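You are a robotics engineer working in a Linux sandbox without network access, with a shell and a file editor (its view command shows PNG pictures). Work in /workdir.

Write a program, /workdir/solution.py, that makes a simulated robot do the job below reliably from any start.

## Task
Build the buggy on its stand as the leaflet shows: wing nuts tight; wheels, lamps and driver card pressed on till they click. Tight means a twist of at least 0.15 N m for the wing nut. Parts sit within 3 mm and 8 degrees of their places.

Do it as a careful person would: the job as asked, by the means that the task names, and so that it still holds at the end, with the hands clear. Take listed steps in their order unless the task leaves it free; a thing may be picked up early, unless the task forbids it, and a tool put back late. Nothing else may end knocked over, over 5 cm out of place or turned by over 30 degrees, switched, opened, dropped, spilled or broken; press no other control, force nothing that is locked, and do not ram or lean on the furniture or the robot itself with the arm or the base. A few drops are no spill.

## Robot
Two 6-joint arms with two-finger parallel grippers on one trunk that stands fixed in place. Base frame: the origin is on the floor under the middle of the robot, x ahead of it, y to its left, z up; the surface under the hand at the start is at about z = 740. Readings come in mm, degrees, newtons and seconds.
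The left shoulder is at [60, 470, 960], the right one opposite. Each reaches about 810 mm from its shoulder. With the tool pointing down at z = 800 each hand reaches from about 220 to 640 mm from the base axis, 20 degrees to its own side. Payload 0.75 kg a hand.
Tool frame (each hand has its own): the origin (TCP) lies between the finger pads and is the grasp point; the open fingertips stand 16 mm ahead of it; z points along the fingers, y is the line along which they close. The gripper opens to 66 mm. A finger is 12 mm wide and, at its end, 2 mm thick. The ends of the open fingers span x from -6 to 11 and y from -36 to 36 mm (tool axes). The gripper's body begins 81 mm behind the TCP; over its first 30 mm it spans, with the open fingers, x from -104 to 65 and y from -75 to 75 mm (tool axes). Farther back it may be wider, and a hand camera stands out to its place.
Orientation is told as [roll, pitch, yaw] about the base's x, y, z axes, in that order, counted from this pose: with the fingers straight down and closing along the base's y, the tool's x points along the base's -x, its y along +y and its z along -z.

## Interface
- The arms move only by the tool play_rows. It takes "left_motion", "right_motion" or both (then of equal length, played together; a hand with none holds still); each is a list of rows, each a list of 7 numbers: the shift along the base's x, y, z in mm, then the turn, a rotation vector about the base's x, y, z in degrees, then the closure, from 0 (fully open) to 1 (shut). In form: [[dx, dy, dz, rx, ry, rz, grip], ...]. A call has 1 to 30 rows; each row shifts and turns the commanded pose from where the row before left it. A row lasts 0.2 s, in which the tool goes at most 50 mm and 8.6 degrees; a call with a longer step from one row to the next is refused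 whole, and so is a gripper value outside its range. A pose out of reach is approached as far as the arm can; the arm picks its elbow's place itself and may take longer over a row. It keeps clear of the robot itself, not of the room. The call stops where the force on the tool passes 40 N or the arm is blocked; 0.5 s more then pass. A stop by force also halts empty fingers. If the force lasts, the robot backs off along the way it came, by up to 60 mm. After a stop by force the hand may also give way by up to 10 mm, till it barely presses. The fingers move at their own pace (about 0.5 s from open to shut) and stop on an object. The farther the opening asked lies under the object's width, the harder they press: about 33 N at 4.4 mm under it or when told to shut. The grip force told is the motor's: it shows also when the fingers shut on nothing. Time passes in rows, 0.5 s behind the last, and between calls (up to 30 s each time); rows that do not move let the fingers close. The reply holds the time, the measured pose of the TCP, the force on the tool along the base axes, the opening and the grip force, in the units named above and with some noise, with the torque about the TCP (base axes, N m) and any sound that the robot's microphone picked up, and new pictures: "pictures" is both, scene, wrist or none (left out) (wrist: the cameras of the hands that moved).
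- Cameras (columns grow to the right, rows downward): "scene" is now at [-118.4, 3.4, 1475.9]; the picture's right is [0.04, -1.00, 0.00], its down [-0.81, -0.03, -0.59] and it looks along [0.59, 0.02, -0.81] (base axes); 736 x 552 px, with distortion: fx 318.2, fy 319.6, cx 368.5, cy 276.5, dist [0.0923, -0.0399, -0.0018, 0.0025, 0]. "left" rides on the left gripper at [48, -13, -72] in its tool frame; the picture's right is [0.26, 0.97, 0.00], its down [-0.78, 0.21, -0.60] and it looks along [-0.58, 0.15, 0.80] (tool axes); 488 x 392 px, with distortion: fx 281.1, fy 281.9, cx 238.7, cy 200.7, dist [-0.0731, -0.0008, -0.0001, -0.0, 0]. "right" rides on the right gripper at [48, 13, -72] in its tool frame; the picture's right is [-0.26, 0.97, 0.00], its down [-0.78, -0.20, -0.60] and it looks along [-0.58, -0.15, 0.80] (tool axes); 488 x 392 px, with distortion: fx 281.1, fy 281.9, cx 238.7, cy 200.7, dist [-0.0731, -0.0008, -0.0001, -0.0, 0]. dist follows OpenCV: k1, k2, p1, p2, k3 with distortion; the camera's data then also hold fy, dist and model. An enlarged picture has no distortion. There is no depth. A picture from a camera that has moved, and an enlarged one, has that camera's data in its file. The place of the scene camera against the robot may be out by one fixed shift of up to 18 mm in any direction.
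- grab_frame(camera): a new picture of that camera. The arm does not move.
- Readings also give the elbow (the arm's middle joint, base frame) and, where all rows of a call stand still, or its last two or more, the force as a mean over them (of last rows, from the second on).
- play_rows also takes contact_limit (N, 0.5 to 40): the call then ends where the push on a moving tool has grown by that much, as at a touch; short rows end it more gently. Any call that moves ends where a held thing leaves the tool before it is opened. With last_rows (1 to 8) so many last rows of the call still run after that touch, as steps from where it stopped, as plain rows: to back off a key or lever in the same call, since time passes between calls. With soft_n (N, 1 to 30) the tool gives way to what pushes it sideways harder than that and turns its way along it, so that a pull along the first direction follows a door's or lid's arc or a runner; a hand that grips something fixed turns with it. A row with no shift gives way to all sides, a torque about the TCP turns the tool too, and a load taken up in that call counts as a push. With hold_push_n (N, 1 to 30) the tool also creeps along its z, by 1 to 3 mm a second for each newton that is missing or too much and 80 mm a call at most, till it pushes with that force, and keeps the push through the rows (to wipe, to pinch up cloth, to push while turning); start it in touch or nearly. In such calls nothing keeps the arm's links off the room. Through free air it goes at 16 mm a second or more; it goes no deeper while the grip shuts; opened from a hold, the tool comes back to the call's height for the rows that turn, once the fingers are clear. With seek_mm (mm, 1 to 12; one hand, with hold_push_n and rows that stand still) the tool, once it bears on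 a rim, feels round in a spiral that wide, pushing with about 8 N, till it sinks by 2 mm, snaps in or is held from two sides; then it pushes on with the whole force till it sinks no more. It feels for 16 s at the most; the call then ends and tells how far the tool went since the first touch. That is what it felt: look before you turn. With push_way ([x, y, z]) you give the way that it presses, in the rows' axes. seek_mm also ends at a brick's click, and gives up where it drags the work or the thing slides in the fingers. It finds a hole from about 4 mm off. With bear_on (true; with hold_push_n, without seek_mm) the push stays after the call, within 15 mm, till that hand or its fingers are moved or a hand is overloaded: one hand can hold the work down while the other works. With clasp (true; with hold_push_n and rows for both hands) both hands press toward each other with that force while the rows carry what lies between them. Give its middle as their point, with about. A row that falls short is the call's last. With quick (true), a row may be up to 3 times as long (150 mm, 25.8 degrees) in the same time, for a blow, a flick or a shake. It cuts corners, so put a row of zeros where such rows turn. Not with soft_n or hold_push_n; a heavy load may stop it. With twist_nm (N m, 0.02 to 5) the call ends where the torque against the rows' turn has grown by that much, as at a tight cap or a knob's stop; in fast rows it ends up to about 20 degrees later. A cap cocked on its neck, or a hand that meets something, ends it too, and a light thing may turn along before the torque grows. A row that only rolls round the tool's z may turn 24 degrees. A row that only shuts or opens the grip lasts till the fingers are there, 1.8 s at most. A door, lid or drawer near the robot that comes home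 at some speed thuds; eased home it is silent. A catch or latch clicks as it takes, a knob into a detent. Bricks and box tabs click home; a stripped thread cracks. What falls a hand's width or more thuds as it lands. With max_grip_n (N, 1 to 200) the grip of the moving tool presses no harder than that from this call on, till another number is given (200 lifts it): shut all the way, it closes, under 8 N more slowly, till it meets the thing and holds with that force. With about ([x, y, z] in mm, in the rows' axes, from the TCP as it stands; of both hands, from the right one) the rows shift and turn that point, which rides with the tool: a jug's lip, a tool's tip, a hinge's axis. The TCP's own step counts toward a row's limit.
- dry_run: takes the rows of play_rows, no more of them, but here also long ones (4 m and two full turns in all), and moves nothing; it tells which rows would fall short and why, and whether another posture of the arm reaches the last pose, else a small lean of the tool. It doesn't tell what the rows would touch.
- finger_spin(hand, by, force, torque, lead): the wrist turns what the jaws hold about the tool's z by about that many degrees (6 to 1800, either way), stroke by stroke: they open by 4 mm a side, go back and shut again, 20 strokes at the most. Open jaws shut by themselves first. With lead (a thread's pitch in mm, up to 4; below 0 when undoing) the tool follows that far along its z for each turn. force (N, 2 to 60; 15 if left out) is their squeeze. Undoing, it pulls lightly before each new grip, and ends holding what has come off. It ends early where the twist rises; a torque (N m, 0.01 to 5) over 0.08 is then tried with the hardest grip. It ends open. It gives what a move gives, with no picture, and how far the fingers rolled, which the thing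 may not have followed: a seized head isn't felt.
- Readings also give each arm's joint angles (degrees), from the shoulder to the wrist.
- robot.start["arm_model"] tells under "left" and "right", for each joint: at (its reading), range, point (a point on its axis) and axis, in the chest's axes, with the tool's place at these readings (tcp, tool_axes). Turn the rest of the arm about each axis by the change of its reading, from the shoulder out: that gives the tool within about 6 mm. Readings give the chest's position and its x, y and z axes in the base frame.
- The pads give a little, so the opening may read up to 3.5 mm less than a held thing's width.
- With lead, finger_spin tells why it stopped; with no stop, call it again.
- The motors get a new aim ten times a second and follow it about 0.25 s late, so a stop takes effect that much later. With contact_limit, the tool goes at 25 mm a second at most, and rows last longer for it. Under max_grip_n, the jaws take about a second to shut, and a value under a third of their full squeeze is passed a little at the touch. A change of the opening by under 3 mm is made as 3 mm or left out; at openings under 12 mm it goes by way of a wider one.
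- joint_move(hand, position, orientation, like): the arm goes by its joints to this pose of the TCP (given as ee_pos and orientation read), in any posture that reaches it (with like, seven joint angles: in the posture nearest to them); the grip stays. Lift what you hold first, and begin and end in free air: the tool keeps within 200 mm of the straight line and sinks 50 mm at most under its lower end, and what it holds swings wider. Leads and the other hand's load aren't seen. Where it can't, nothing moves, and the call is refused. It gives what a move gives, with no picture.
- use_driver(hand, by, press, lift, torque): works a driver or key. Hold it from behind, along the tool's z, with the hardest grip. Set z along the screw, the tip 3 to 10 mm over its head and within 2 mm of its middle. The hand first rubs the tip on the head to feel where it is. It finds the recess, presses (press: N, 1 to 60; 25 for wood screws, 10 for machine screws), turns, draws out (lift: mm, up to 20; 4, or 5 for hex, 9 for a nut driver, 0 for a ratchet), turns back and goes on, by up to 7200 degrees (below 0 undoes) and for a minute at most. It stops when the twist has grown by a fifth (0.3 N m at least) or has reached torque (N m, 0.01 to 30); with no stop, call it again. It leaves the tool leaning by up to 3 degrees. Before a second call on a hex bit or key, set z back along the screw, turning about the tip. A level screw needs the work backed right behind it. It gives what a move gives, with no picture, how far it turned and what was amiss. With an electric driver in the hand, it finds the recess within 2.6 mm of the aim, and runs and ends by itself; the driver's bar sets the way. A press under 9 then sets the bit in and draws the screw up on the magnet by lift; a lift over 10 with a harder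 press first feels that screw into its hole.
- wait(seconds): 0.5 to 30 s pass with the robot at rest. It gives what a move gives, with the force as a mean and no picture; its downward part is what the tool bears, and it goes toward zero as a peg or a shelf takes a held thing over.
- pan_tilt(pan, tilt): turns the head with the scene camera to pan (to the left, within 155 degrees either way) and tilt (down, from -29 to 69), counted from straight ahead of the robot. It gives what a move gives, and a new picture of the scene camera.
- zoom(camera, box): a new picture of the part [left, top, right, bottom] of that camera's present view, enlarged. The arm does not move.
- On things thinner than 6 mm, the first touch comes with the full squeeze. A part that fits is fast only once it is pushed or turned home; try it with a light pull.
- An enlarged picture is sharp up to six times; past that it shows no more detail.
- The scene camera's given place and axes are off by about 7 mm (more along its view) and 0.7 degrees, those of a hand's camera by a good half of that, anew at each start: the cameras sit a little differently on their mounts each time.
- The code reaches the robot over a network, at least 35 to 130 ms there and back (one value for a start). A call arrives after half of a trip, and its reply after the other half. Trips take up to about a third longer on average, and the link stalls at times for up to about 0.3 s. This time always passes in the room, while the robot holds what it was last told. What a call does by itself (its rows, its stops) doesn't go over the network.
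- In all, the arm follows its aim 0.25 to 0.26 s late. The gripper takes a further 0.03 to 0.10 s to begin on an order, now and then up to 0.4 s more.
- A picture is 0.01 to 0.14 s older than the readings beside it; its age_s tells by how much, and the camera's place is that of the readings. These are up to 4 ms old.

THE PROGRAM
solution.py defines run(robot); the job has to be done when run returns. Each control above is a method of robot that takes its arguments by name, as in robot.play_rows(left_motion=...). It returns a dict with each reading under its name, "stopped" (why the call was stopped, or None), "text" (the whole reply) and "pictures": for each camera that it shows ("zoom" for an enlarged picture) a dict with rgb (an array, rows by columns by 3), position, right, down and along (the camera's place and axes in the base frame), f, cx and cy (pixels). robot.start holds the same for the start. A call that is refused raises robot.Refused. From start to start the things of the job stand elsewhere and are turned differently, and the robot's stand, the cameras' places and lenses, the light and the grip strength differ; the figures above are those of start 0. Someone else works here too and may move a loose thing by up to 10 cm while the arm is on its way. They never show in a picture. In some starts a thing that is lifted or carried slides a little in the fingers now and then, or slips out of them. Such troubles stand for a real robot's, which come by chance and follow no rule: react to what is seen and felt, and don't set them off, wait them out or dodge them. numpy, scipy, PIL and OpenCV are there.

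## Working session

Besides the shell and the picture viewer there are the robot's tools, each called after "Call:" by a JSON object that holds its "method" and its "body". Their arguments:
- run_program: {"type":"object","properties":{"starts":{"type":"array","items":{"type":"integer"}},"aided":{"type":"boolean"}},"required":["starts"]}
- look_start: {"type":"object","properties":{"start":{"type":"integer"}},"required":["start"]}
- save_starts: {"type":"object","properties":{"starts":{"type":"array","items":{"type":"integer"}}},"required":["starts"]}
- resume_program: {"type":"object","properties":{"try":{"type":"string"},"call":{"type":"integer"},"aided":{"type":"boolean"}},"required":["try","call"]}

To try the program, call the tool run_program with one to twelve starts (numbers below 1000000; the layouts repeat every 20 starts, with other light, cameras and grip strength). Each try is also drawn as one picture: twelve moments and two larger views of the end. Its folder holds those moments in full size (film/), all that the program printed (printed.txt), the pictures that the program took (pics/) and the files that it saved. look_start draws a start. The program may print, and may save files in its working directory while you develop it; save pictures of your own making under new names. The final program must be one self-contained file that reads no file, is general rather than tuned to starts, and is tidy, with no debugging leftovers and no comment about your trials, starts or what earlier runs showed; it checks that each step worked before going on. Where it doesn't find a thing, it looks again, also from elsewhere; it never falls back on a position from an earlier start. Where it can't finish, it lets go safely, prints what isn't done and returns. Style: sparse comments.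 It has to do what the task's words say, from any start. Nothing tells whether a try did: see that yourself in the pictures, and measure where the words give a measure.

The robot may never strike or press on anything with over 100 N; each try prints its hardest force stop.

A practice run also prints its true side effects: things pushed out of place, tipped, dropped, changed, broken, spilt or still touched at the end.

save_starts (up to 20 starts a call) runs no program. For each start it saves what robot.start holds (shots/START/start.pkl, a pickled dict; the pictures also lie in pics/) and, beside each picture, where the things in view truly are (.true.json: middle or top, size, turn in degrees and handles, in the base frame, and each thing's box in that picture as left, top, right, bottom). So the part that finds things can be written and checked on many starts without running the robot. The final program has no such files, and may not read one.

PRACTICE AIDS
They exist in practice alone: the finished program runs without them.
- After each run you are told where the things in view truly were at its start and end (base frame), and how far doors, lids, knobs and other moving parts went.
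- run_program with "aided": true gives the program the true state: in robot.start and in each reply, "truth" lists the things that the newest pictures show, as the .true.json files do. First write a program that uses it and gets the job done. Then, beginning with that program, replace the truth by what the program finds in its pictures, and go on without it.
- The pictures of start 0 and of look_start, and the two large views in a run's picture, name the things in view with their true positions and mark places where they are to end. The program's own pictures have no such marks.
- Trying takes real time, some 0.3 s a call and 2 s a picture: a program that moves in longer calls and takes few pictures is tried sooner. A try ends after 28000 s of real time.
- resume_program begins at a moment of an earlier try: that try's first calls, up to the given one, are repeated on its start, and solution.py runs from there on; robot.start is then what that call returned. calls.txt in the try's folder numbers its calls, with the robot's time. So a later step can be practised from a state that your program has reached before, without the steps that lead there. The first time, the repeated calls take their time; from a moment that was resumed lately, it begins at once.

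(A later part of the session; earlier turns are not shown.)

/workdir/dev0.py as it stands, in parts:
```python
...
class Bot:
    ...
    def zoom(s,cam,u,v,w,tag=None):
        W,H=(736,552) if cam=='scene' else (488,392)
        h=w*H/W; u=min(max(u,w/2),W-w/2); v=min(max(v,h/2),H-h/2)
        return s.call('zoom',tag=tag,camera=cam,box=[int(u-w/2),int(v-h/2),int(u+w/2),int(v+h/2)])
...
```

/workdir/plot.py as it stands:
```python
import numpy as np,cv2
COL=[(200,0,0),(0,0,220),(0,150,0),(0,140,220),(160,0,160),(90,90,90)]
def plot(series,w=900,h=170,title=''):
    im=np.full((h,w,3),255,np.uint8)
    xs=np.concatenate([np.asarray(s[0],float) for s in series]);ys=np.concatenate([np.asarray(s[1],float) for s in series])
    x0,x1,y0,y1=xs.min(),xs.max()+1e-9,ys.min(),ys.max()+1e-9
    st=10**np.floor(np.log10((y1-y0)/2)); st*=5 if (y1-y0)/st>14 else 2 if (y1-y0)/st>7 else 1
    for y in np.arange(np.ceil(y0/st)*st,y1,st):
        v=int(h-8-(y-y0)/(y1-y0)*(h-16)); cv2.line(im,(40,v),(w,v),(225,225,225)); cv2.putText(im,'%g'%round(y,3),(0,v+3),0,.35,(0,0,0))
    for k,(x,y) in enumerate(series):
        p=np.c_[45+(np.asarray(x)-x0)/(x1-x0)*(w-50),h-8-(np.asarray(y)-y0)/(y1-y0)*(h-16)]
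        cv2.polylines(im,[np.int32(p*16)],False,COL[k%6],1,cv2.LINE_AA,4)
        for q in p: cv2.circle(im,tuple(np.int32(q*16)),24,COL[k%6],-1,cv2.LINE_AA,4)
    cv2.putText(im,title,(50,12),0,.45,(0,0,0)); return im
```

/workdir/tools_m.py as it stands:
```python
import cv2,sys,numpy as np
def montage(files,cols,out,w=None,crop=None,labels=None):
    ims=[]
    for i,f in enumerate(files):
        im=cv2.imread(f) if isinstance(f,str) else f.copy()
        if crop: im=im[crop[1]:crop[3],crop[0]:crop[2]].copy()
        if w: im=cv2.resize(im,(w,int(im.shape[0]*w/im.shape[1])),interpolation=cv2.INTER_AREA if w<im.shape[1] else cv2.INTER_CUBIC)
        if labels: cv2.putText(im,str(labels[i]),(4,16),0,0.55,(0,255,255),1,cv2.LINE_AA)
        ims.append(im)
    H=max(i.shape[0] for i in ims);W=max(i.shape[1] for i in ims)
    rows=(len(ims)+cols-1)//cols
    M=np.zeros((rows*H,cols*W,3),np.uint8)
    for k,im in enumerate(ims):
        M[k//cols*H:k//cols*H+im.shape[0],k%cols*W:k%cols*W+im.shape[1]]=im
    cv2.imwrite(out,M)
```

```bash
cd /workdir && cat src/50_find.py; cat build.py dev.py ed.py show.py
```

```text
# ---------------------------------------------------------------- finding things

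def tones(rgb):
    return np.log(np.asarray(rgb, np.float32) + np.float32(BLACK)) @ TONE.T.astype(np.float32)


def mosaic(pics):
    """One view from enlarged pictures that the same camera took without moving."""
    f = max(p['f'] for p in pics)
    spans = [(f / p['f'], vec(p['cx'], p['cy']), vec(*p['rgb'].shape[1::-1])) for p in pics]
    centre = np.max([c * k for k, c, _ in spans], 0)
    size = tuple(int(n) for n in centre + np.max([(wh - c) * k for k, c, wh in spans], 0))
    rgb, valid = np.zeros(size[::-1] + (3,), np.uint8), np.zeros(size[::-1], np.uint8)
    for p, (k, c, _) in zip(pics, spans):
        A = np.c_[np.eye(2) * k, centre - c * k]
        here = cv2.warpAffine(np.ones(p['rgb'].shape[:2], np.uint8), A, size, flags=cv2.INTER_NEAREST) > 0
        rgb[here] = cv2.warpAffine(np.ascontiguousarray(p['rgb']), A, size, borderMode=cv2.BORDER_REPLICATE)[here]
        valid[here] = 1
    view = View(dict(pics[0], rgb=rgb, f=f, cx=centre[0], cy=centre[1]))
    view.valid = valid
    return view


def mat_pose(view):
    """The board's pose in the frame of the view, from the largest blue patch; None if there is no such patch."""
    tone = tones(view.smooth)
    blue = (tone[..., 1] < -0.2) & (np.abs(tone[..., 2]) < 0.25 * -tone[..., 1])
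    blue = cv2.morphologyEx(blue.astype(np.uint8), cv2.MORPH_OPEN, np.ones((3, 3), np.uint8))
    outlines = cv2.findContours(blue, cv2.RETR_EXTERNAL, cv2.CHAIN_APPROX_SIMPLE)[0]
    if not outlines:
        return None
    P = view.on_level(max(outlines, key=cv2.contourArea)[:, 0].astype(float), MAT_HEIGHT)
    centre, size, yaw = cv2.minAreaRect(P[:, :2].astype(np.float32))
    if np.abs(np.sort(size) / (2 * MAT) - 1).max() > 0.15:
        return None
    return pose((*centre, MAT_HEIGHT), rot(Z * ((yaw + (90 if size[0] > size[1] else 0) + 90) % 180 - 90)))


def heights(things, xy, sign=1):
    """The level of the things' top (or, with sign -1, underside) at these places."""
    eye = vec(*xy.mean(0), sign * 1e6)
    rays = np.c_[xy, np.zeros(len(xy))] - eye
    rays /= np.linalg.norm(rays, axis=1)[:, None]
    return eye[2] + rays[:, 2] * cast(things, eye, rays)[0]


def lying(kind, rest, at, yaw):
    return pose(at, about_z(yaw)) @ kind.rests[rest]


def settle(kind, T, things):
    """The pose in which a part let go near T comes to lie on the things, and whether it lies on one level."""
    centre = apply(T, kind.shape.solids[0].centre)
    rest = max(kind.rests, key=lambda R: R[2, :3] @ T[2, :3])
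    up = T[:3, :3] @ rest[2, :3]
    T = motion(np.r_[0, 0, 0, unit(np.cross(up, Z)) * angle(up, Z)], centre) @ T
    T = shifted(T, -Z * apply(T, kind.shape.points)[:, 2].min())
    if kind is MAST and T[2, 2] > 0.9:
        return T, True
    t = np.arange(-kind.shape.radius, kind.shape.radius, 1.5)
    xy = np.stack(np.meshgrid(t, t), -1).reshape(-1, 2) + apply(T, kind.shape.centre)[:2]
    under = heights([(kind.shape, T)], xy, -1)
    xy, under = xy[under < 1e3], under[under < 1e3]
    floor = np.maximum(heights(things, xy), TABLE_Z)
    rise, arms = floor - under, xy - centre[:2]
    low = floor[under < 1.5]
    if np.ptp(low) < 0.5 and rise.max() < low.max() + 0.1:
        return shifted(T, Z * low.max()), True
    best = linprog([1, 0, 0], -np.c_[np.ones(len(xy)), arms], -rise, bounds=[(None, None), (-0.3, 0.3), (-0.3, 0.3)]).x
    return motion(np.r_[0, 0, best[0], best[2] / RAD, -best[1] / RAD, 0], centre * (1, 1, 0)) @ T, False


def leeway(kind, level, shift, turn):
    """How a part at rest may differ from its pose."""
    tip = 2.0 if kind in (NUT, CARD, MAST) else 0.15
    return spread((shift, shift, 0.1), (tip, tip, turn)) if level else spread((shift, shift, 1.0), (2.5, 2.5, turn))


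class Finder:
    """Tells parts in a view by their colours, against the things that are already known."""

    def __init__(self, view, known):
        self.view, self.known, self.maps = view, list(known), {}
        scale = view.f / norm(view.T[:3, 3] - view.on_level(vec(view.w, view.h) / 2, 0)[0])
        self.step = step = max(1, int(scale / 0.62))
        self.scale = scale / step
        self.tone = tones(view.smooth[::step, ::step])
        self.uv = np.stack(np.meshgrid(np.arange(0, view.w, step), np.arange(0, view.h, step)), -1).astype(float)
        size = self.tone.shape[:2]
        self.rays = view.rays(self.uv.reshape(-1, 2))
        self.depth, colour, who = cast(self.known, view.T[:3, 3], self.rays)
        colour[who < 0] = TABLE
        expect = tones(colour).reshape(*size, 3)
        seen = (view.valid[::step, ::step] > 0) & (who >= 0).reshape(size)
        self.floor = view.on_level(self.uv.reshape(-1, 2), 0).reshape(*size, 3)
        flats = [seen & (np.abs(colour - c).sum(1) < 1).reshape(size) for c in (BLUE, TABLE)]
        off, rim = self.tone - expect, (np.abs(self.floor[..., :2]) < MAT + 45).all(-1)
        casts = [np.median(off[m & rim], 0) for m in flats if (m & rim).sum() > 200] or [np.zeros(3)]
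        self.tone -= casts[-1]
        expect[flats[0]] += casts[0] - casts[-1]
        off = self.tone - expect
        plain = ((flats[0] | flats[1]) & (np.abs(off) < (0.4, 0.1, 0.07)).all(-1)).astype(np.float32)
        self.tone[..., 0] -= cv2.blur(off[..., 0] * plain, (61, 61)) / (cv2.blur(plain, (61, 61)) + 0.02)
        self.usual = np.zeros(size, np.float32)
        for shift in ((0, 0), (1, 0), (-1, 0), (0, 1), (0, -1)):
            off = self.tone - np.roll(expect, shift, (0, 1))
            shade = np.clip(-off[..., 0], 0, None)
            width = np.where(flats[0] | flats[1], 1.0, 2.0)
            misfit = (off[..., 1] ** 2 / (0.07 + 0.1 * shade) ** 2 + off[..., 2] ** 2 / 0.05 ** 2) / width ** 2
            light = 12 / width ** 2 * np.exp(-0.5 * (off[..., 0] / 0.07 / width) ** 2) + 0.4 * np.exp(-(shade / 0.8) ** 2) * (shade > 0)
            self.usual = np.maximum(self.usual, light * np.exp(-0.5 * misfit))
        self.usual[~seen] = 1.0

    def likeness(self, colour):
        """For each pixel, the chance that it shows this colour and not what is known to be there."""
        key = tuple(colour)
        if key not in self.maps:
            want = tones(colour * 0.85)
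            width = vec(0.38, 0.1, 0.06) + vec(0, 0.2, 0.14) * norm(want[1:])
            self.maps[key] = np.exp((self.tone - want) ** 2 @ (-0.5 / width ** 2).astype(np.float32))
        return self.maps[key] / (self.maps[key] + self.usual + 0.04)

    def stencil(self, kind, T):
        """Points on the seen side of a part, with their colours, and points just outside its outline."""
        eye, centre, r = self.view.T[:3, 3], apply(T, kind.shape.centre), kind.shape.radius + 5
        ahead = unit(centre - eye)
        u = unit(np.cross(ahead, self.view.T[:3, 0]))
        gap = max(1.2, r / 22)
        t = np.arange(-r, r, gap)
        plane = (centre + t[:, None, None] * u + t[:, None] * np.cross(ahead, u)).reshape(-1, 3)
        rays = (plane - eye) / np.linalg.norm(plane - eye, axis=1)[:, None]
        dist, colour, who = cast([(kind.shape, T)], eye, rays, shade=0)
        away = cv2.distanceTransform((who < 0).reshape(len(t), -1).astype(np.uint8), cv2.DIST_L2, 3).ravel() * gap
        inner, outer = np.nonzero((who == 0) & (colour.max(1) > 30))[0], np.nonzero((away > 2) & (away < 2.3 + 1.3 * gap))[0]
        inner, outer = [i[np.linspace(0, len(i) - 1, min(n, len(i))).astype(int)] for i, n in ((inner, 80), (outer, 50))]
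        return eye + rays[inner] * dist[inner, None], colour[inner], plane[outer]

    def layers(self, kind):
        colours = np.unique([s.colour for s in kind.shape.solids if s.colour.max() > 30], axis=0)
        stack = np.array([self.likeness(c) for c in colours])
        blend = np.minimum(1, stack.sum(0))
        return colours, np.concatenate([0.88 * stack + 0.12 * blend, [1 - blend]])

    def match(self, layers, inner, colour, outer):
        """How well stencils, given as points in the world, lie on the picture: 1 at best."""
        colours, stack = layers
        which = np.r_[np.abs(colour[:, None] - colours).sum(2).argmin(1), np.full(outer.shape[-2], len(colours))]
        uv = np.rint(self.view.project(np.concatenate([inner, outer], -2))[0] / self.step).astype(int)
        value = stack[which, np.clip(uv[..., 1], 0, stack.shape[1] - 1), np.clip(uv[..., 0], 0, stack.shape[2] - 1)]
        members = which[:, None] == np.arange(len(stack))
        counts = members.sum(0)
        means = value @ members / np.maximum(counts, 1)
        return np.exp(np.log(0.05 + means[..., :-1]) @ counts[:-1] / len(colour)) * (0.25 + 0.75 * means[..., -1] ** 2)

    def spots(self, kind, layers, count, near, radius):
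        """Pixels where the body of such a part may be."""
        reach = (np.abs(self.floor[..., :2]) < MAT + (130, 150)).all(-1) & (self.floor[..., 0] > -MAT[0] - 55)
        reach &= (self.floor[..., 0] < MAT[0] + 35) | (np.abs(self.floor[..., 1]) > 270)
        if near is not None:
            reach &= np.linalg.norm(self.floor[..., :2] - near[:2], axis=-1) < radius + kind.shape.radius
        r = int(kind.shape.radius * self.scale)
        colours, stack = layers
        share = (self.stencil(kind, kind.rests[-1])[1][:, None] == colours).all(2).mean(0)
        tint = np.exp(sum(w * np.log(cv2.blur(layer, (r | 1,) * 2) + 0.01) for w, layer in zip(share, stack)))
        tint = cv2.GaussianBlur((tint * cv2.blur(stack[-1], (4 * r | 1,) * 2) ** 3).astype(np.float32), (0, 0), r / 4) * reach
        size = np.sort(kind.shape.his[0] - kind.shape.los[0])[1] * self.scale
        body, found = cv2.blur(1 - stack[-1], (int(0.6 * size) | 1,) * 2), []
        body[(self.uv / self.step % max(1, round(size / 7))).any(-1)] = 0
        for _ in range(count + 7):
            away = np.linalg.norm(self.uv - self.uv.reshape(-1, 2)[tint.argmax()], axis=-1) / self.step
            here = (away < r + 2) & (body > 0.3) & reach
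            found.append(self.uv[here][np.argsort(-body[here])[:150]])
            tint[away < r + 2] = 0
        return np.concatenate(found)

    def guesses(self, kind, layers, uv):
        """The likeliest poses for a part of this kind, best first."""
        found, eye = [], self.view.T[:3, 3]
        for rest, R in enumerate(kind.rests):
            height = apply(R, kind.shape.solids[0].centre)[2]
            floor = np.maximum(heights(self.known[:1], self.view.on_level(uv, height)[:, :2]), TABLE_Z).clip(max=0)
            at = self.view.on_level(uv, height + floor) - Z * height
            if kind is MAST and R[2, 2] > 0.9:
                at = MAST_HOLDER[None]
            bearing = np.arctan2(at[:, 1] - eye[1], at[:, 0] - eye[0])
            middle = np.argsort(bearing)[len(at) // 2]
            spins = Rotation.from_rotvec(np.outer(bearing[middle] - bearing, Z)).as_matrix()
            upright = [S for S in kind.twins if R[2, :3] @ S[:3, :3] @ R[2, :3] > 0.99]
            for yaw in np.arange(0, 360 / len(upright), 15 if kind.shape.radius < 40 else 7.5):
                inner, colour, outer = self.stencil(kind, lying(kind, rest, at[middle], yaw))
                value = self.match(layers, (inner - at[middle]) @ spins + at[:, None], colour,
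                                   (outer - at[middle]) @ spins + at[:, None])
                for _ in range(5):
                    i = value.argmax()
                    found.append((value[i], rest, at[i], yaw + (bearing[i] - bearing[middle]) / RAD))
                    value[np.linalg.norm(at - at[i], axis=1) < 14] = 0
        found.sort(key=lambda g: -g[0])
        return [(v, lying(kind, rest, at, yaw)) for v, rest, at, yaw in found if v > max(0.15, 0.4 * found[0][0])]

    def judge(self, kind, layers, T):
        """How sure it is that a part lies near T, and the pose that fits best."""
        eye = self.view.T[:3, 3]
        steps = np.linspace(-1, 1, 17)
        for size in (0.3, 0.3, 0.12):
            S, level = settle(kind, T, self.known)
            old, new = apply(T, kind.shape.centre), apply(S, kind.shape.centre)
            centre = old + (old - eye) * (new[2] - old[2]) / (old[2] - eye[2])
            T = shifted(S, centre - new)
            inner, colour, outer = self.stencil(kind, T)
            best, reach = np.zeros(3), size * (kind.shape.radius + 5)
            for way in [vec(*a[:2] * reach, 0) for a in T[:3, :3].T if abs(a[2]) < 0.8] + [Z * 10]:
                moves = best + np.outer(steps, way)
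                spins = Rotation.from_rotvec(np.outer(-moves[:, 2] * RAD, Z)).as_matrix()
                at = centre + moves[:, None] * (1, 1, 0)
                value = self.match(layers, (inner - centre) @ spins + at, colour, (outer - centre) @ spins + at)
                best = moves[(value - 0.01 * steps ** 2).argmax()]
            T = motion(vec(*best[:2], 0, 0, 0, best[2]), centre) @ T
        T, level = settle(kind, T, self.known)
        fit = track([self.view], [(kind.shape, T)], self.known, apply(T, kind.shape.centre), leeway(kind, level, 1.5, 5), 120)
        T = fit.M @ T
        return math.sqrt(self.match(layers, *self.stencil(kind, T)) * (0.2 + 0.8 * fit.quality)), T

    def take(self, kind, T):
        """Counts a found part among the known things."""
        self.known.append((kind.shape, T))
        covered = cast([(kind.shape, T)], self.view.T[:3, 3], self.rays)[2].reshape(self.usual.shape) == 0
        self.usual[cv2.dilate(covered.astype(np.uint8), np.ones((3, 3), np.uint8)) > 0] = 8

    def find(self, kind, count, near=None, radius=150.0):
        """The poses of up to `count` parts of this kind, the surest first."""
        layers = self.layers(kind)
        uv = self.spots(kind, layers, count, near, radius)
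        guesses = self.guesses(kind, layers, uv) if len(uv) else []
        judged, apart = [], max(14.0, 0.7 * kind.shape.radius)
        while guesses and len(judged) < count + 3:
            spot = apply(guesses[0][1], kind.shape.centre)
            here = [norm(apply(T, kind.shape.centre) - spot) < apart for _, T in guesses]
            rivals = []
            for (value, T), same in zip(guesses, here):
                if same and value > 0.65 * guesses[0][0] and len(rivals) < 6 and all(kind.turn(T, U) > 20 for U in rivals):
                    rivals.append(T)
            judged.append(max((self.judge(kind, layers, T) for T in rivals), key=lambda j: j[0]))
            guesses = [g for g, same in zip(guesses, here) if not same]
        found = []
        self.last = getattr(self, 'last', [])
        for sure, T in sorted(judged, key=lambda j: -j[0]):
            if len(found) < count and sure > 0.45 and all(norm(apply(T, kind.shape.centre) - apply(U, kind.shape.centre)) > apart for U in found):
                self.take(kind, T)
                found.append(T)
                self.last.append((kind.name, sure))
            elif sure > 0.42: self.last.append(('_', sure))
        return found
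import glob,sys,json,re
final='final' in sys.argv
cfg={}
for a in sys.argv[1:]:
    if '=' in a:
        k,v=a.split('=',1); cfg[k]=int(v) if v.lstrip('-').isdigit() else v
json.dump(cfg,open('/workdir/cfg.json','w'))
src='\n\n'.join(open(f).read() for f in sorted(glob.glob('/workdir/src/*.py')))
if final:
    src=''.join(l for l in src.splitlines(True) if not l.rstrip().endswith('#dev'))
    assert 'dev.' not in src
else:
    src="import sys; sys.path.insert(0,'/workdir'); import dev\n"+src
    if 'exp' in cfg: src+='\n'+open('/workdir/'+cfg['exp']).read()
open('/workdir/solution.py','w').write(src); compile(src,'solution.py','exec'); print('built',cfg,len(src.splitlines()))
import os,pickle,time,json,atexit
import numpy as np,cv2
CFG=json.load(open('/workdir/cfg.json'))
UPTO=CFG.get('upto',99)
G=None; N=0; T=0; T0=time.time(); MOVES=[]; SN=0; LIVE=False
def fmt(a):
    if isinstance(a,(float,np.floating)): return '%.2f'%a
    if isinstance(a,np.ndarray): return '['+' '.join('%.1f'%x for x in a.ravel())+']'
    return str(a)
def note(*a):
    line='%d %.0fs '%(N,T)+' '.join(map(fmt,a))
    if LIVE: open('log.txt','a').write(line+'\n')
    else: print(line)
def count(r):
    global N,T
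    N+=1
    if r and 'time' in r:
        T=r['time']
        if r.get('stopped'): note('STOP',r['stopped'][:200])
        s=[v for k,v in r.items() if 'sound' in k or 'hear' in k or 'micro' in k]
        if s: note('SOUND',s)
        for k in r:
            if k not in KEYS: KEYS.add(k); note('key',k,str(r[k])[:80]) if N>3 else 0
KEYS=set()
def move(arm,before,piece,free,opt):
    pickle.dump(dict(n=N,side=arm.side,before=before,aims=np.array(piece),after=arm.q,free=free,opt=opt,lead=arm.play.lead.copy(),band=arm.play.band.copy(),held=bool(arm.part),F=arm.force,M=arm.moment),open('moves.pkl','ab'))
def snap(v,movers,others,tag):
    if not LIVE or not CFG.get('snap',1): return
    os.makedirs('dbg',exist_ok=True)
    pickle.dump(dict(T=v.T,movers=[(name(s),T) for s,T in movers],others=[(name(s),T) for s,T in others],f=v.f,c=v.c,png=cv2.imencode('.jpg',v.rgb[...,::-1],[1,97])[1]),open('dbg/%04d_%s.pkl'%(N,tag),'wb'))
def name(s):
    for k,o in G.items():
        if o is s: return k
        if getattr(o,'shape',None) is s and hasattr(o,'pinches'): return k+'.shape'
    for k in (1,-1):
        if G['FINGERS'][k] is s: return 'FINGERS[%d]'%k
class P(pickle.Pickler):
    def persistent_id(s,o):
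        if o is s.robot: return 'robot'
        if isinstance(o,type) or type(o).__name__ in('Kind','Shape'):
            for k,v in G.items():
                if v is o and (not isinstance(o,type) or o.__module__==G['Cell'].__module__): return k
class U(pickle.Unpickler):
    def persistent_load(s,k): return s.robot if k=='robot' else G[k]
def checkpoint(cell,tag):
    r,cell.reply=cell.reply,None
    with open('ck_%d.pkl'%N,'wb') as f:
        p=P(f); p.robot=cell.robot; p.dump((cell,N))
    cell.reply=r
    note('CHECKPOINT',tag,'real %.0f'%(time.time()-T0))
def load(path,robot,g):
    global G; G=g
    u=U(open(path,'rb')); u.robot=robot
    cell,n=u.load()
    fresh=g['make_seats']()
    for s,f in zip(cell.seats,fresh):
        for k,v in f.__dict__.items():
            if k!='part': setattr(s,k,v)
    return cell,n
def resume(robot,g):
    global G,N,LIVE,T,T0; G=g; LIVE=True; N=0; T0=time.time()
    if robot.start['time']<0.01: return None
    cell,N=load('/workdir/runs/'+CFG['resume'],robot,g); cell.reply=robot.start
    if 'left_ee_pos' in robot.start:
        for a in cell.arms: a.hear(robot.start)
    return cell
def sub(p,*pairs):
    s=open('/workdir/src/'+p).read()
    for a,b in zip(pairs[::2],pairs[1::2]):
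        assert a in s,(p,a); s=s.replace(a,b)
    open('/workdir/src/'+p,'w').write(s)
# show.py RUNDIR first last [tagfilter] [cols] [width] [raw]
from lib import *
d=glob.glob('/workdir/runs/'+sys.argv[1]+'*')[0]; a,b=int(sys.argv[2]),int(sys.argv[3]); tag=sys.argv[4] if len(sys.argv)>4 else ''
fs=[f for f in sorted(glob.glob(d+'/dbg/*.pkl')) if a<=int(os.path.basename(f)[:4])<=b and any(t in os.path.basename(f) for t in tag.split(','))]
w=int(sys.argv[6]) if len(sys.argv)>6 else 488; ims=[]
for f in fs:
    v,m,o=loadsnap(f); ims.append(overlay(v,m if 'raw' not in sys.argv else m[:1],o,scale=w/v.w,count=700) if 'raw' not in sys.argv else cv2.resize(v.rgb[...,::-1],None,fx=w/v.w,fy=w/v.w,interpolation=cv2.INTER_CUBIC))
montage(ims,int(sys.argv[5]) if len(sys.argv)>5 else 4,'/workdir/tmp/a.png',labels=[os.path.basename(f)[:-4] for f in fs]); print(len(ims))
```

```bash
cd /workdir && ls runs | tail -30; ls runs/015_start0; ls pics tmp | head -80; cat lib.py
```

```text
005_start11
005_start12
005_start13
005_start14
005_start15
005_start16
005_start17
005_start18
005_start19
006_start0
007_start2
008_start2
009_start2
010_start2
011_start2
012_start2
013_start2
014_start0
014_start1
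014_start12
014_start3
014_start6
014_start8
015_start0
016_start0
017_start0
018_start0
018_start10
018_start4
018_start9
calls.txt
ck_121.pkl
ck_164.pkl
ck_17.pkl
ck_246.pkl
ck_272.pkl
ck_51.pkl
dbg
film
film.png
log.txt
moves.pkl
pics
printed.txt
solution.py
pics:

tmp:
a.png
b.png
c.png
cams.pkl
cams2.pkl
d.png
fing.pkl
fing2.pkl
fit1.pkl
found.pkl
o1
o2
ov0.png
ov1.png
times.txt
import glob,os,sys
sys.path.insert(0,'/workdir')
import dev
for _f in sorted(glob.glob('/workdir/src/*.py')):
    exec(compile(open(_f).read(),_f,'exec'))
import pickle
from tools_m import montage
np.set_printoptions(precision=2,suppress=True,linewidth=170)
def overlay(v,movers,others=(),scale=1,count=1500):
    im=cv2.resize(v.rgb[...,::-1],None,fx=scale,fy=scale,interpolation=cv2.INTER_CUBIC)
    e=Edges(v,list(movers),list(others),4,count)
    if e.n:
        met=(e.score*np.exp(-.5*(e.offset/1.5)**2)).max(1)
        for p,m in zip(e.uv,met):
            cv2.circle(im,tuple(int(round(((x+.5)*scale-.5)*16)) for x in p),12,(0,255,0) if m>.4 else (0,0,255),-1,cv2.LINE_AA,4)
    return im
def render(v,things):
    uv=np.stack(np.meshgrid(np.arange(v.w),np.arange(v.h)),-1).reshape(-1,2).astype(float)
    return cast(things,v.T[:3,3],v.rays(uv))[1].reshape(v.h,v.w,3).astype(np.uint8)[...,::-1].copy()
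def ortho(v,x0,x1,y0,y1,z,s):
    xs=np.arange(x1,x0,-1/s);ys=np.arange(y1,y0,-1/s)
    P=np.stack(np.broadcast_arrays(xs[:,None],ys[None,:],z),-1).astype(float)
    uv=v.project(P)[0].astype(np.float32)
    return cv2.remap(v.rgb[...,::-1],uv[...,0],uv[...,1],cv2.INTER_CUBIC)
def lastrun(s=None):
    return sorted(glob.glob('/workdir/runs/*_start%s'%('*' if s is None else s)))[-1]
def loadpic(f):
    import json
    d=json.load(open(f[:-4]+'.json')); d['rgb']=cv2.imread(f)[...,::-1].copy(); return d

def loadsnap(f):
    d=pickle.load(open(f,'rb'))
    v=View(dict(rgb=cv2.imdecode(d['png'],1)[...,::-1],f=d['f'],cx=d['c'][0],cy=d['c'][1]),d['T'])
    return v,[(eval(n),T) for n,T in d['movers']],[(eval(n),T) for n,T in d['others']]
def moves(run):
    out=[]
    with open(glob.glob('/workdir/runs/'+run+'*')[0]+'/moves.pkl','rb') as f:
        while True:
            try: m=pickle.load(f)
            except EOFError: return out
            m['qa']=inverse(m['side'],m['aims'])[0]; J=forward(m['side'],m['after'])[1]
            m['tau']=-(J[:3].T@m['F']/RAD/1000+J[3:].T@m['M']); m['gap']=m['qa'][-1]-m['after']; out.append(m)
def scatter(series,w=460,h=300,title=''):
    im=np.full((h,w,3),255,np.uint8); from plot import COL
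    xs=np.concatenate([s[0] for s in series]);ys=np.concatenate([s[1] for s in series])
    x0,x1,y0,y1=*np.percentile(xs,(.3,99.7)),*np.percentile(ys,(.3,99.7))
    def ticks(a,b):
        st=10**np.floor(np.log10((b-a)/2+1e-9)); st*=5 if (b-a)/st>14 else 2 if (b-a)/st>7 else 1
        return np.arange(np.ceil(a/st)*st,b,st)
    fx=lambda x:35+(x-x0)/(x1-x0+1e-9)*(w-45); fy=lambda y:h-18-(y-y0)/(y1-y0+1e-9)*(h-28)
    for y in ticks(y0,y1): cv2.line(im,(30,int(fy(y))),(w,int(fy(y))),(225,225,225)); cv2.putText(im,'%g'%round(y,3),(0,int(fy(y))+3),0,.33,(0,0,0))
    for x in ticks(x0,x1): cv2.line(im,(int(fx(x)),0),(int(fx(x)),h-14),(225,225,225)); cv2.putText(im,'%g'%round(x,3),(int(fx(x))-8,h-3),0,.33,(0,0,0))
    for k,(x,y) in enumerate(series):
        for a,b in zip(x,y): cv2.circle(im,(int(fx(a)*16),int(fy(b)*16)),24,COL[k%6],-1,cv2.LINE_AA,4)
    cv2.putText(im,title,(40,14),0,.5,(0,0,0)); return im
```

View /workdir/start0/pics/000_scene.png

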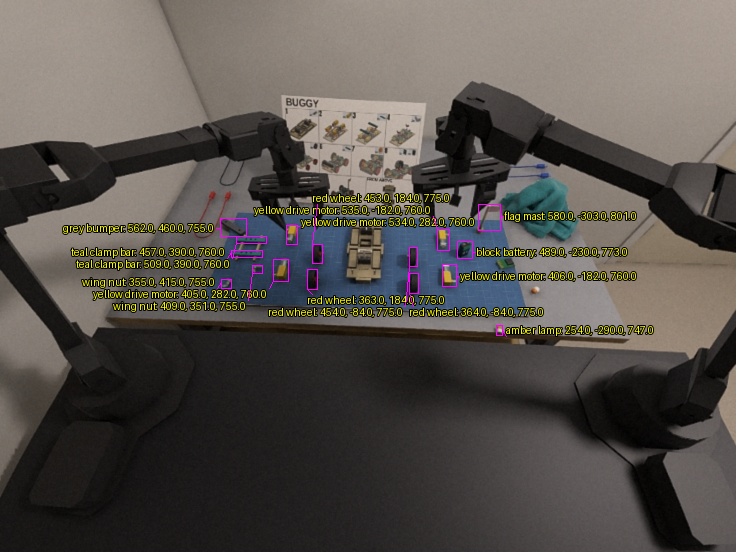

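```bash
cd /workdir && cut -c1-190 runs/015_start0/log.txt | sed -n 1,110p
```

```text
0 0s mount left [-1.5 0.5 -2.2 0.2 -0.5 0.3] 0.88
0 0s mount right [7.7 4.7 -6.8 -0.1 -0.8 0.2] 0.95
4 8s key right joints allow a turn about the tool's z of [180.0, -170.0]
9 26s key left_mean force [3.28, -0.54, -0.14]
9 26s key right_mean force [-8.26, -12.23, -2.04]
10 26s look right [-29.7 -17.4 11.1 -3.9 -1.0 5.7] [15.1 13.2 15.2 2.1 1.8 2.1] 0.16 395.13 8
12 29s look right [-0.7 -9.7 -5.9 -6.3 -4.8 6.8] [14.6 13.7 15.0 1.8 2.0 2.1] 0.69 385.38 1
13 29s look right [-0.6 0.2 -0.5 -0.0 0.0 -0.0] [0.6 0.6 0.5 0.1 0.1 0.1] 0.73 381.32 1
16 38s look left [8.3 -7.5 17.5 -3.4 3.0 2.6] [11.6 10.1 13.7 1.9 1.9 2.0] 0.62 428.18 1
17 38s look left [0.1 -0.3 0.1 -0.0 0.0 0.0] [0.7 0.6 0.5 0.1 0.2 0.1] 0.64 440.95 1
17 38s CHECKPOINT start real 51
17 38s leg rear left motor left 0.70 True lean 22.50 open 34.70 [0.0 0.0 1.0]
20 46s look left [6.3 2.4 -2.8 -0.8 2.4 -0.4] [5.9 5.0 2.7 1.0 1.2 0.5] 0.80 290.75 1
20 46s part motor [0.4 -0.5 -0.1 -0.0 0.0 -0.1] 0.72 147.81
22 48s look left [-0.1 -0.1 -0.0 -0.0 0.0 -0.0] [0.7 0.6 0.5 0.2 0.2 0.1] 0.83 325.85 1
22 48s part motor [-0.0 -0.0 -0.1 -0.1 0.0 -0.1] 0.77 180.04
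27 54s pinch off [0.3 1.1 -0.1 -0.2 0.2 -0.4]
28 55s width 17.80 18.70
30 56s look left [-0.1 0.2 0.4 -0.0 0.0 0.0] [0.5 0.5 0.4 0.1 0.1 0.1] 0.80 262.22 1
30 56s load [0.4 0.2 0.3 -1.0 0.3 -0.6] 0.82 180.36
32 59s look left [-3.1 -1.1 -2.9 0.0 0.3 -0.2] [2.3 0.8 1.5 0.2 0.3 0.2] 0.77 254.91 1
32 59s load [-0.0 0.0 0.0 -0.3 0.3 -0.1] 0.69 172.97
32 59s chassis [0.1 0.0 -0.0 0.0 -0.0 -0.0] 0.74 257.26
32 59s    seen aside [-9.2 -2.4 0.0 -9.1 -1.6 0.0] out [18.8 19.3] turn [0.1 0.6 -0.8] F [-10.2 8.7 1.9]
34 61s look left [0.1 0.0 -0.7 0.0 -0.0 0.0] [0.4 0.4 0.3 0.1 0.1 0.1] 0.64 272.55 1
34 61s load [0.0 -0.1 -0.1 -0.5 -0.2 -0.0] 0.71 181.38
34 61s chassis [0.1 0.0 0.1 0.0 -0.1 0.0] 0.56 297.58
34 61s    seen aside [3.5 1.7 0.0 3.5 1.5 0.0] out [2.2 2.1] turn [-0.8 -0.1 0.2] F [0.3 -1.3 2.8]
35 62s    nudge aside [2.3 3.8 0.0 2.3 2.9 0.0] out [-0.2 -0.2] turn [-0.5 0.0 0.9] F [-7.1 9.7 3.8]
36 63s    nudge aside [-1.0 -0.9 0.0 -1.0 -1.7 0.0] out [0.6 0.9] turn [0.2 0.2 0.8] F [-8.9 10.5 1.9]
37 64s    nudge aside [-0.7 -1.7 0.0 -0.7 -2.4 0.0] out [1.4 1.6] turn [-0.0 0.2 0.7] F [-10.0 9.9 1.2]
38 65s    nudge aside [1.1 0.6 0.0 1.1 -0.1 0.0] out [1.8 2.2] turn [0.1 0.4 0.7] F [-8.7 8.4 -0.4]
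39 66s    nudge aside [0.5 1.1 0.0 0.5 0.2 0.0] out [1.6 2.1] turn [0.2 0.5 0.9] F [-7.6 9.4 0.6]
40 67s    nudge aside [-0.7 -0.6 0.0 -0.7 -1.5 0.0] out [1.5 2.0] turn [0.1 0.6 0.9] F [-4.9 6.7 1.0]
41 68s    nudge aside [2.5 -1.8 0.0 2.5 -2.5 0.0] out [2.5 2.4] turn [-0.6 -0.0 0.7] F [1.0 -1.1 2.5]
42 68s look left [0.3 -0.1 0.4 -0.0 -0.1 -0.0] [0.4 0.4 0.3 0.1 0.1 0.1] 0.77 232.70 1
42 68s load [-0.0 0.1 0.1 -0.1 0.7 -0.4] 0.67 176.83
42 68s chassis [0.1 0.0 0.0 0.0 -0.1 0.0] 0.72 242.17
42 68s    seen aside [3.1 -1.9 0.0 3.1 -2.9 0.0] out [3.3 2.6] turn [-0.9 -0.8 1.0] F [1.0 -1.1 2.5]
44 70s look left [-0.3 -0.1 0.0 0.0 0.1 -0.1] [0.3 0.3 0.2 0.1 0.1 0.1] 0.72 249.61 1
44 70s load [-0.0 -0.0 -0.0 -0.1 -0.2 0.1] 0.65 179.81
44 70s chassis [0.1 0.0 0.0 0.0 -0.1 0.0] 0.68 262.72
44 70s    seen aside [-0.1 -0.1 0.0 -0.1 0.0 0.0] out [-0.0 0.2] turn [0.1 0.2 -0.1] F [-1.0 0.0 3.2]
45 71s    nudge aside [-1.0 0.3 0.0 -1.0 0.2 0.0] out [-5.1 -4.7] turn [0.2 0.4 0.0] F [-2.8 3.0 3.6]
46 71s look left [0.2 -0.4 0.1 0.1 -0.1 -0.0] [0.3 0.2 0.2 0.1 0.1 0.1] 0.68 252.60 1
46 71s load [0.0 -0.0 0.0 -0.1 -0.1 0.1] 0.62 180.71
46 71s chassis [-0.1 0.3 0.1 0.1 0.0 0.2] 0.67 257.84
46 71s    seen aside [-0.4 -0.4 0.0 -0.4 -0.1 0.0] out [-5.1 -4.7] turn [0.2 0.4 -0.2] F [-2.8 3.0 3.6]
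48 72s look left [-0.5 -0.3 0.3 0.0 -0.0 -0.0] [0.3 0.3 0.2 0.1 0.1 0.1] 0.67 238.97 1
48 72s load [-0.0 0.0 0.1 0.0 0.2 -0.1] 0.61 181.00
48 72s chassis [0.0 0.4 0.1 0.1 -0.1 0.2] 0.66 258.69
48 72s    seen aside [0.5 -0.9 0.0 0.5 -0.9 0.0] out [-5.3 -5.6] turn [-0.0 -0.3 0.0] F [2.0 -1.6 4.8]
51 75s look left [-0.0 -0.2 0.3 0.0 0.0 -0.0] [0.4 0.4 0.3 0.1 0.1 0.1] 0.71 317.19 1
51 75s PLACED rear left motor [0.3 -0.4 0.2 0.6 -0.0 -0.0] 0.71
51 75s CHECKPOINT rear left motor real 117
51 75s leg rear right motor right 6.89 True lean 37.50 open 20.40 [0.0 0.0 1.0]
55 89s look right [2.8 9.6 6.6 -2.2 -1.3 -0.9] [4.3 3.7 2.6 0.9 0.9 0.7] 0.81 331.02 1
55 89s part motor [0.3 0.5 -0.1 0.0 0.0 0.0] 0.81 126.32
57 91s look right [0.4 0.5 0.0 -0.1 -0.0 0.1] [0.6 0.6 0.6 0.1 0.2 0.1] 0.82 322.40 1
57 91s part motor [0.1 -0.1 -0.1 -0.0 0.1 -0.1] 0.80 192.36
62 96s pinch off [1.6 -0.7 1.4 0.4 -0.1 -0.3]
63 97s width 15.50 15.40
65 98s look right [-0.5 -0.1 -0.6 -0.1 0.1 -0.1] [0.6 0.6 0.5 0.2 0.2 0.1] 0.83 294.86 1
65 98s load [0.9 -0.2 0.2 1.0 0.2 -1.3] 0.83 216.66
67 102s look right [-2.3 0.3 0.2 0.0 -0.3 -0.2] [1.6 1.0 1.5 0.2 0.3 0.2] 0.70 215.40 1
67 102s load [-0.1 -0.2 0.6 -0.7 0.4 -0.0] 0.74 207.89
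67 102s chassis [0.2 0.4 0.1 0.0 -0.0 0.3] 0.69 199.17
67 102s    seen aside [-1.3 0.7 0.0 -1.3 1.5 0.0] out [26.9 25.9] turn [-0.3 -1.1 -0.8] F [-2.8 -4.2 3.1]
69 104s look right [0.3 0.3 -0.2 -0.0 0.0 -0.1] [0.4 0.3 0.3 0.1 0.1 0.1] 0.67 193.65 1
69 104s load [-0.1 -0.0 0.4 -0.6 1.1 -0.1] 0.83 204.90
69 104s chassis [0.2 0.2 0.0 0.0 -0.1 0.2] 0.68 203.38
69 104s    seen aside [1.0 -3.7 0.0 1.0 -3.2 0.0] out [-0.3 -1.2] turn [-1.4 -0.9 -0.5] F [-9.4 -11.0 5.7]
71 105s look right [-0.3 -0.1 -0.5 -0.0 0.1 -0.0] [0.3 0.3 0.3 0.1 0.1 0.1] 0.65 210.64 1
71 105s load [-0.0 -0.1 0.0 -0.0 0.1 0.1] 0.75 208.79
71 105s chassis [0.3 0.3 -0.0 0.0 -0.1 0.2] 0.64 217.64
71 105s    seen aside [0.8 -2.1 0.0 0.8 -2.0 0.0] out [-0.1 -0.3] turn [-0.3 -0.2 -0.0] F [6.1 10.9 -3.6]
72 106s    nudge aside [1.3 -0.2 0.0 1.3 0.0 0.0] out [2.8 2.6] turn [0.2 -0.2 -0.3] F [-9.3 -16.5 3.6]
73 107s    nudge aside [0.3 0.2 0.0 0.3 0.6 0.0] out [2.3 2.2] turn [0.2 -0.1 -0.4] F [-4.0 -7.6 0.9]
74 108s    nudge aside [-0.4 -1.0 0.0 -0.4 -0.5 0.0] out [1.6 1.7] turn [-0.1 0.1 -0.5] F [-7.1 -10.1 -0.4]
75 109s    nudge aside [-0.7 -0.7 0.0 -0.7 -0.2 0.0] out [0.8 0.9] turn [0.0 0.1 -0.4] F [5.1 6.9 -2.3]
76 110s    nudge aside [-0.4 0.1 0.0 -0.4 0.3 0.0] out [1.0 1.0] turn [0.2 0.0 -0.2] F [7.0 8.0 -2.0]
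77 111s    nudge aside [1.0 2.2 0.0 1.0 2.0 0.0] out [-0.7 -1.2] turn [0.4 -0.5 0.2] F [6.8 10.4 1.2]
78 111s look right [-0.1 -0.2 0.1 0.0 -0.1 -0.0] [0.3 0.3 0.3 0.1 0.1 0.1] 0.63 190.38 1
78 111s load [0.0 0.1 -0.0 0.2 0.0 0.1] 0.65 205.22
78 111s chassis [0.3 0.2 0.0 0.0 -0.0 0.2] 0.65 190.56
78 111s    seen aside [1.1 2.1 0.0 1.1 1.9 0.0] out [-0.5 -1.1] turn [0.7 -0.7 0.3] F [6.8 10.4 1.2]
80 112s look right [0.2 0.5 0.2 0.0 -0.0 -0.1] [0.3 0.3 0.3 0.1 0.1 0.1] 0.68 201.26 1
80 112s load [0.0 0.0 -0.1 -0.0 0.1 -0.0] 0.69 209.20
80 112s chassis [0.2 0.2 0.0 0.1 -0.1 0.2] 0.65 193.22
80 112s    seen aside [1.6 2.0 0.0 1.6 2.0 0.0] out [7.4 7.1] turn [0.4 -0.3 0.0] F [-6.7 -7.9 1.7]
81 114s    nudge aside [-0.1 -0.6 0.0 -0.1 -0.4 0.0] out [-2.0 -2.5] turn [0.3 -0.5 -0.3] F [11.7 14.9 -2.7]
82 114s    nudge aside [-0.8 -2.3 0.0 -0.8 -1.5 0.0] out [-0.6 -0.8] turn [0.2 -0.2 -0.8] F [-7.1 -10.1 -0.1]
83 115s    nudge aside [1.3 0.1 0.0 1.3 1.0 0.0] out [7.2 6.7] turn [0.5 -0.5 -0.9] F [-9.6 -15.4 0.6]
84 116s    nudge aside [0.1 1.3 0.0 0.1 1.6 0.0] out [2.8 2.4] turn [0.6 -0.4 -0.3] F [6.7 10.7 -1.5]
85 117s    nudge aside [-0.3 -0.1 0.0 -0.3 0.3 0.0] out [1.9 1.7] turn [0.3 -0.2 -0.4] F [-5.7 -7.1 -1.0]
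86 118s    nudge aside [0.3 2.3 0.0 0.3 2.4 0.0] out [2.7 2.3] turn [0.7 -0.4 -0.1] F [-5.2 -6.3 2.4]
87 118s look right [0.3 0.9 -0.3 -0.1 -0.0 0.1] [0.4 0.4 0.4 0.1 0.1 0.1] 0.68 188.43 1
87 118s load [-0.0 -0.0 0.0 -0.0 0.1 0.0] 0.68 203.60
87 118s chassis [-0.2 -0.3 -0.0 -0.0 -0.0 -0.2] 0.65 181.28
87 118s    seen aside [1.1 3.8 0.0 1.1 3.3 0.0] out [2.5 2.0] turn [0.6 -0.6 0.5] F [-5.2 -6.3 2.4]
89 120s look right [-0.1 0.2 0.2 0.1 -0.0 -0.1] [0.3 0.3 0.2 0.1 0.1 0.1] 0.65 199.89 1
89 120s load [-0.0 -0.0 0.0 -0.1 0.0 0.0] 0.66 209.49
89 120s chassis [-0.2 -0.3 -0.1 -0.0 -0.1 -0.2] 0.61 200.18
89 120s    seen aside [-0.5 1.0 0.0 -0.5 1.1 0.0] out [4.0 4.1] turn [0.1 0.1 -0.1] F [-1.3 -2.3 1.8]
90 121s    nudge aside [0.0 0.5 0.0 0.0 1.0 0.0] out [4.3 4.4] turn [0.3 0.0 -0.5] F [-5.0 -6.5 2.8]
91 122s    nudge aside [-0.5 0.0 0.0 -0.5 0.5 0.0] out [2.0 2.1] turn [0.2 0.1 -0.5] F [-10.7 -14.0 3.3]
92 123s    nudge aside [-0.2 0.3 0.0 -0.2 0.8 0.0] out [0.4 0.5] turn [0.3 0.0 -0.5] F [-7.2 -10.5 3.4]
93 124s    nudge aside [-0.3 0.0 0.0 -0.3 0.6 0.0] out [0.4 0.5] turn [0.2 0.1 -0.6] F [-11.2 -15.4 3.0]
94 125s    nudge aside [-0.4 -0.4 0.0 -0.4 0.3 0.0] out [0.4 0.4] turn [0.2 0.1 -0.7] F [-8.1 -11.6 1.7]
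95 126s    nudge aside [0.4 1.5 0.0 0.4 2.0 0.0] out [-0.0 -0.1] turn [0.4 -0.1 -0.6] F [-9.0 -11.6 4.4]
```

```bash
cd /workdir && python show.py 015 20 290 ins,placed 4 400 && ls runs/015_start0/dbg | wc -l; cat e2.py; cat t29.py
```

```text
56
77
import os
def run(robot):
    dev.resume(robot,globals())
    S=int(os.getcwd().split('start')[-1])
    cell=Cell(robot); cell.survey()
    seat=[s for s in cell.seats if s.name=={0:'flag mast',4:'front clamp bar',9:'battery',10:'front left motor'}[S]][0]
    cell.orient(cell.arms[0 if S in(4,10) else 1])
    goal=cell.chassis@seat.T
    part=min(cell.loose(seat.kind),key=lambda p:norm(p.T[:3,3]-goal[:3,3]))
    arm=pick(cell,part,seat); leg=make_plan(cell,part,seat,arm); kind,way=part.kind,seat.way
    goal=leg.to; inward=goal[:3,:3].T@way; keys=vec(*kind.keys)+inward*(kind.shape.points@inward).max()
    def state(tag=''):
        off=apply(arm.load,keys)-apply(goal,keys); out=-off@way
        dev.note('  ',tag,'aside',(off+np.outer(out,way))[:,:2].ravel(),'out',out-seat.travel,'turn',between(goal,arm.load)[3:],'F',arm.force)
    def measure(tag):
        nonlocal goal
        view=arm.look(); follow_load(cell,arm,view,1.5,4); ch=follow_chassis(cell,arm,view,goal[:3,3]); goal=nearest_goal(kind,ch@seat.T,arm.load); state(tag)
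        dev.snap(view,arm.body()[2:]+[(CHASSIS,ch)],cell.things()[2:]+arm.body()[:2],'ins')
    at=lambda out,d=0:shifted(goal,-way*out+d)@arm.grasp
    arm.travel(at(seat.travel+25)); measure('far')
    for k in range(8):
        d=about_z(k*90+45*(k>3))@X*1.8
        arm.sync(); arm.glide(at(seat.travel+12,d),at(seat.travel+4,d),pace=5); arm.nudge(at(seat.travel+3,d),apply(arm.load,keys),way); measure('HOVER')
        t=cell.reply['time']
        arm.send([arm.aim]*2,hold_push_n=8,seek_mm=4,push_way=[0,0,-1])
        dev.note('SEEK',cell.reply['time']-t,cell.reply['text'].split('\n')[-1][:260]); measure('AFTER')
        arm.glide(shifted(arm.tool,Z*(10+max(0,seat.travel+(arm.load-goal)[:3,3]@way))),pace=5)
from lib import *
from plot import plot
run=sys.argv[1]; cols=[]
for a,b in zip(sys.argv[2::2],sys.argv[3::2]):
    M=[m for m in moves(run) if int(a)<=m['n']<=int(b)]
    n=np.arange(len(M)); qa=np.array([m['qa'][-1] for m in M]); q=np.array([m['after'] for m in M]); lead=np.array([m['lead'] for m in M]); band=np.array([m['band'] for m in M]); q0=np.array([m['before'] for m in M])
    pred=np.clip(q0,qa-lead-band,qa-lead+band); med=np.median(q,0)
    cols.append(np.vstack([plot([(n,qa[:,j]-med[j]-np.median(lead[:,j])),(n,q[:,j]-med[j]),(n,pred[:,j]-med[j])],w=950,h=165,title='j%d lead %.2f band %.2f'%(j,np.median(lead[:,j]),np.median(band[:,j]))) for j in range(6)]))
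cv2.imwrite('tmp/a.png',np.hstack(cols))
```

View /workdir/runs/015_start0/film.png

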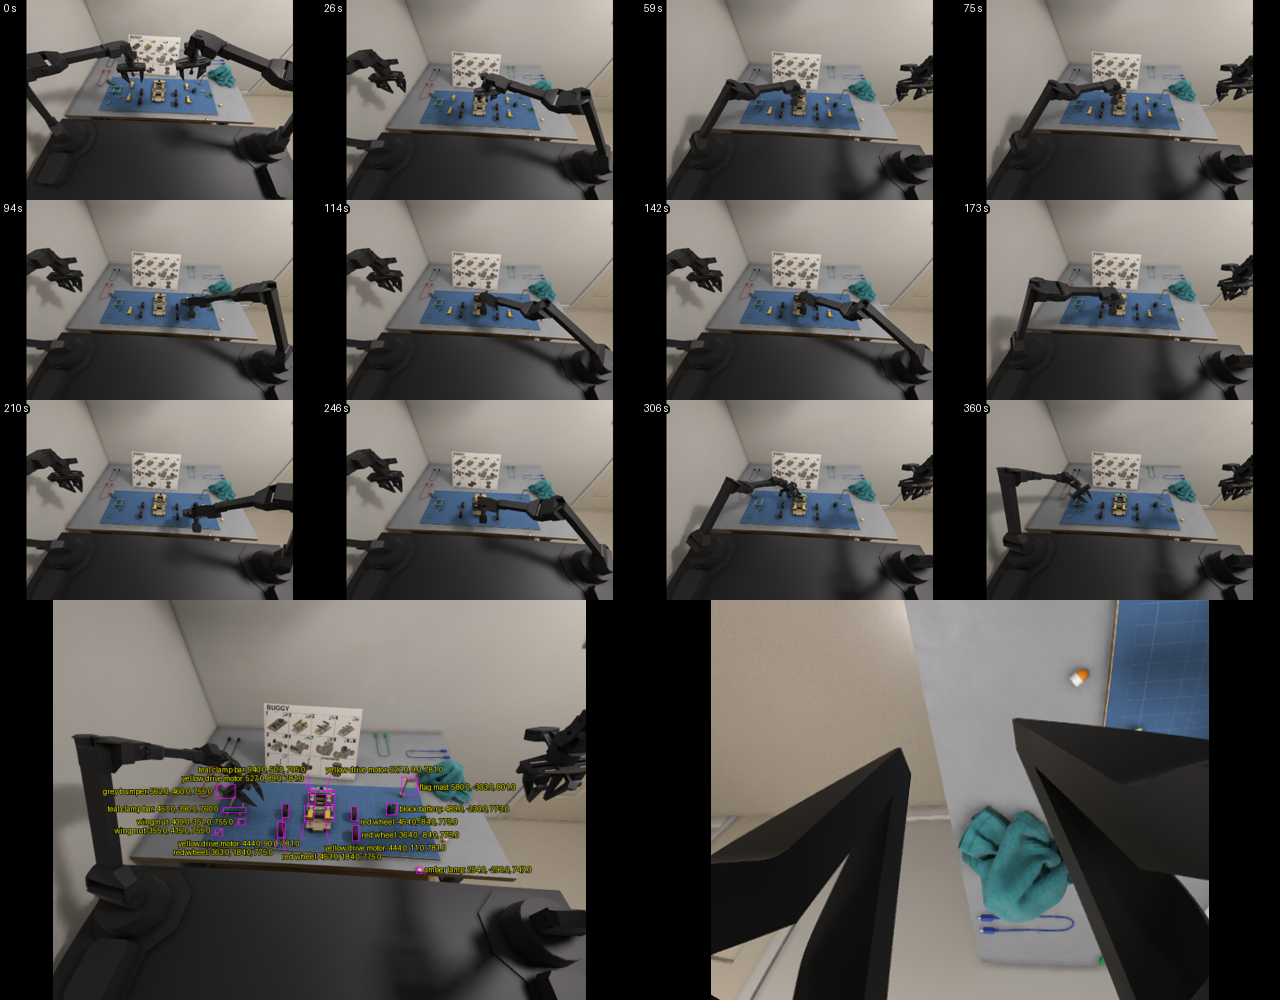

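```bash
cd /workdir && ls runs | head -12; ls runs/001*/pics runs/002*/pics runs/003*/pics | head -70
```

```text
002_start1
003_start0
004_start0
004_start1
004_start2
004_start3
004_start4
004_start5
004_start6
004_start7
004_start8
004_start9
runs/002_start1/pics:
000_left.json
000_left.png
000_right.json
000_right.png
000_scene.json
000_scene.png

runs/003_start0/pics:
000_left.json
000_left.png
000_right.json
000_right.png
000_scene.json
000_scene.png
001_scene.json
001_scene.png
002_scene.json
002_scene.png
003_zoom.json
003_zoom.png
004_zoom.json
004_zoom.png
005_zoom.json
005_zoom.png
006_zoom.json
006_zoom.png
007_zoom.json
007_zoom.png
008_zoom.json
008_zoom.png
009_zoom.json
009_zoom.pngls: cannot access 'runs/001*/pics': No such file or directory
```

```bash
cd /workdir && python - <<'E'
import cv2,glob
from tools_m import montage
fs=sorted(glob.glob('runs/003_start0/pics/*zoom.png'))
montage([cv2.resize(cv2.imread(f),(368,276)) for f in fs],4,'tmp/a.png',labels=[f[-12:] for f in fs])
E
```

```text
(no output)
```

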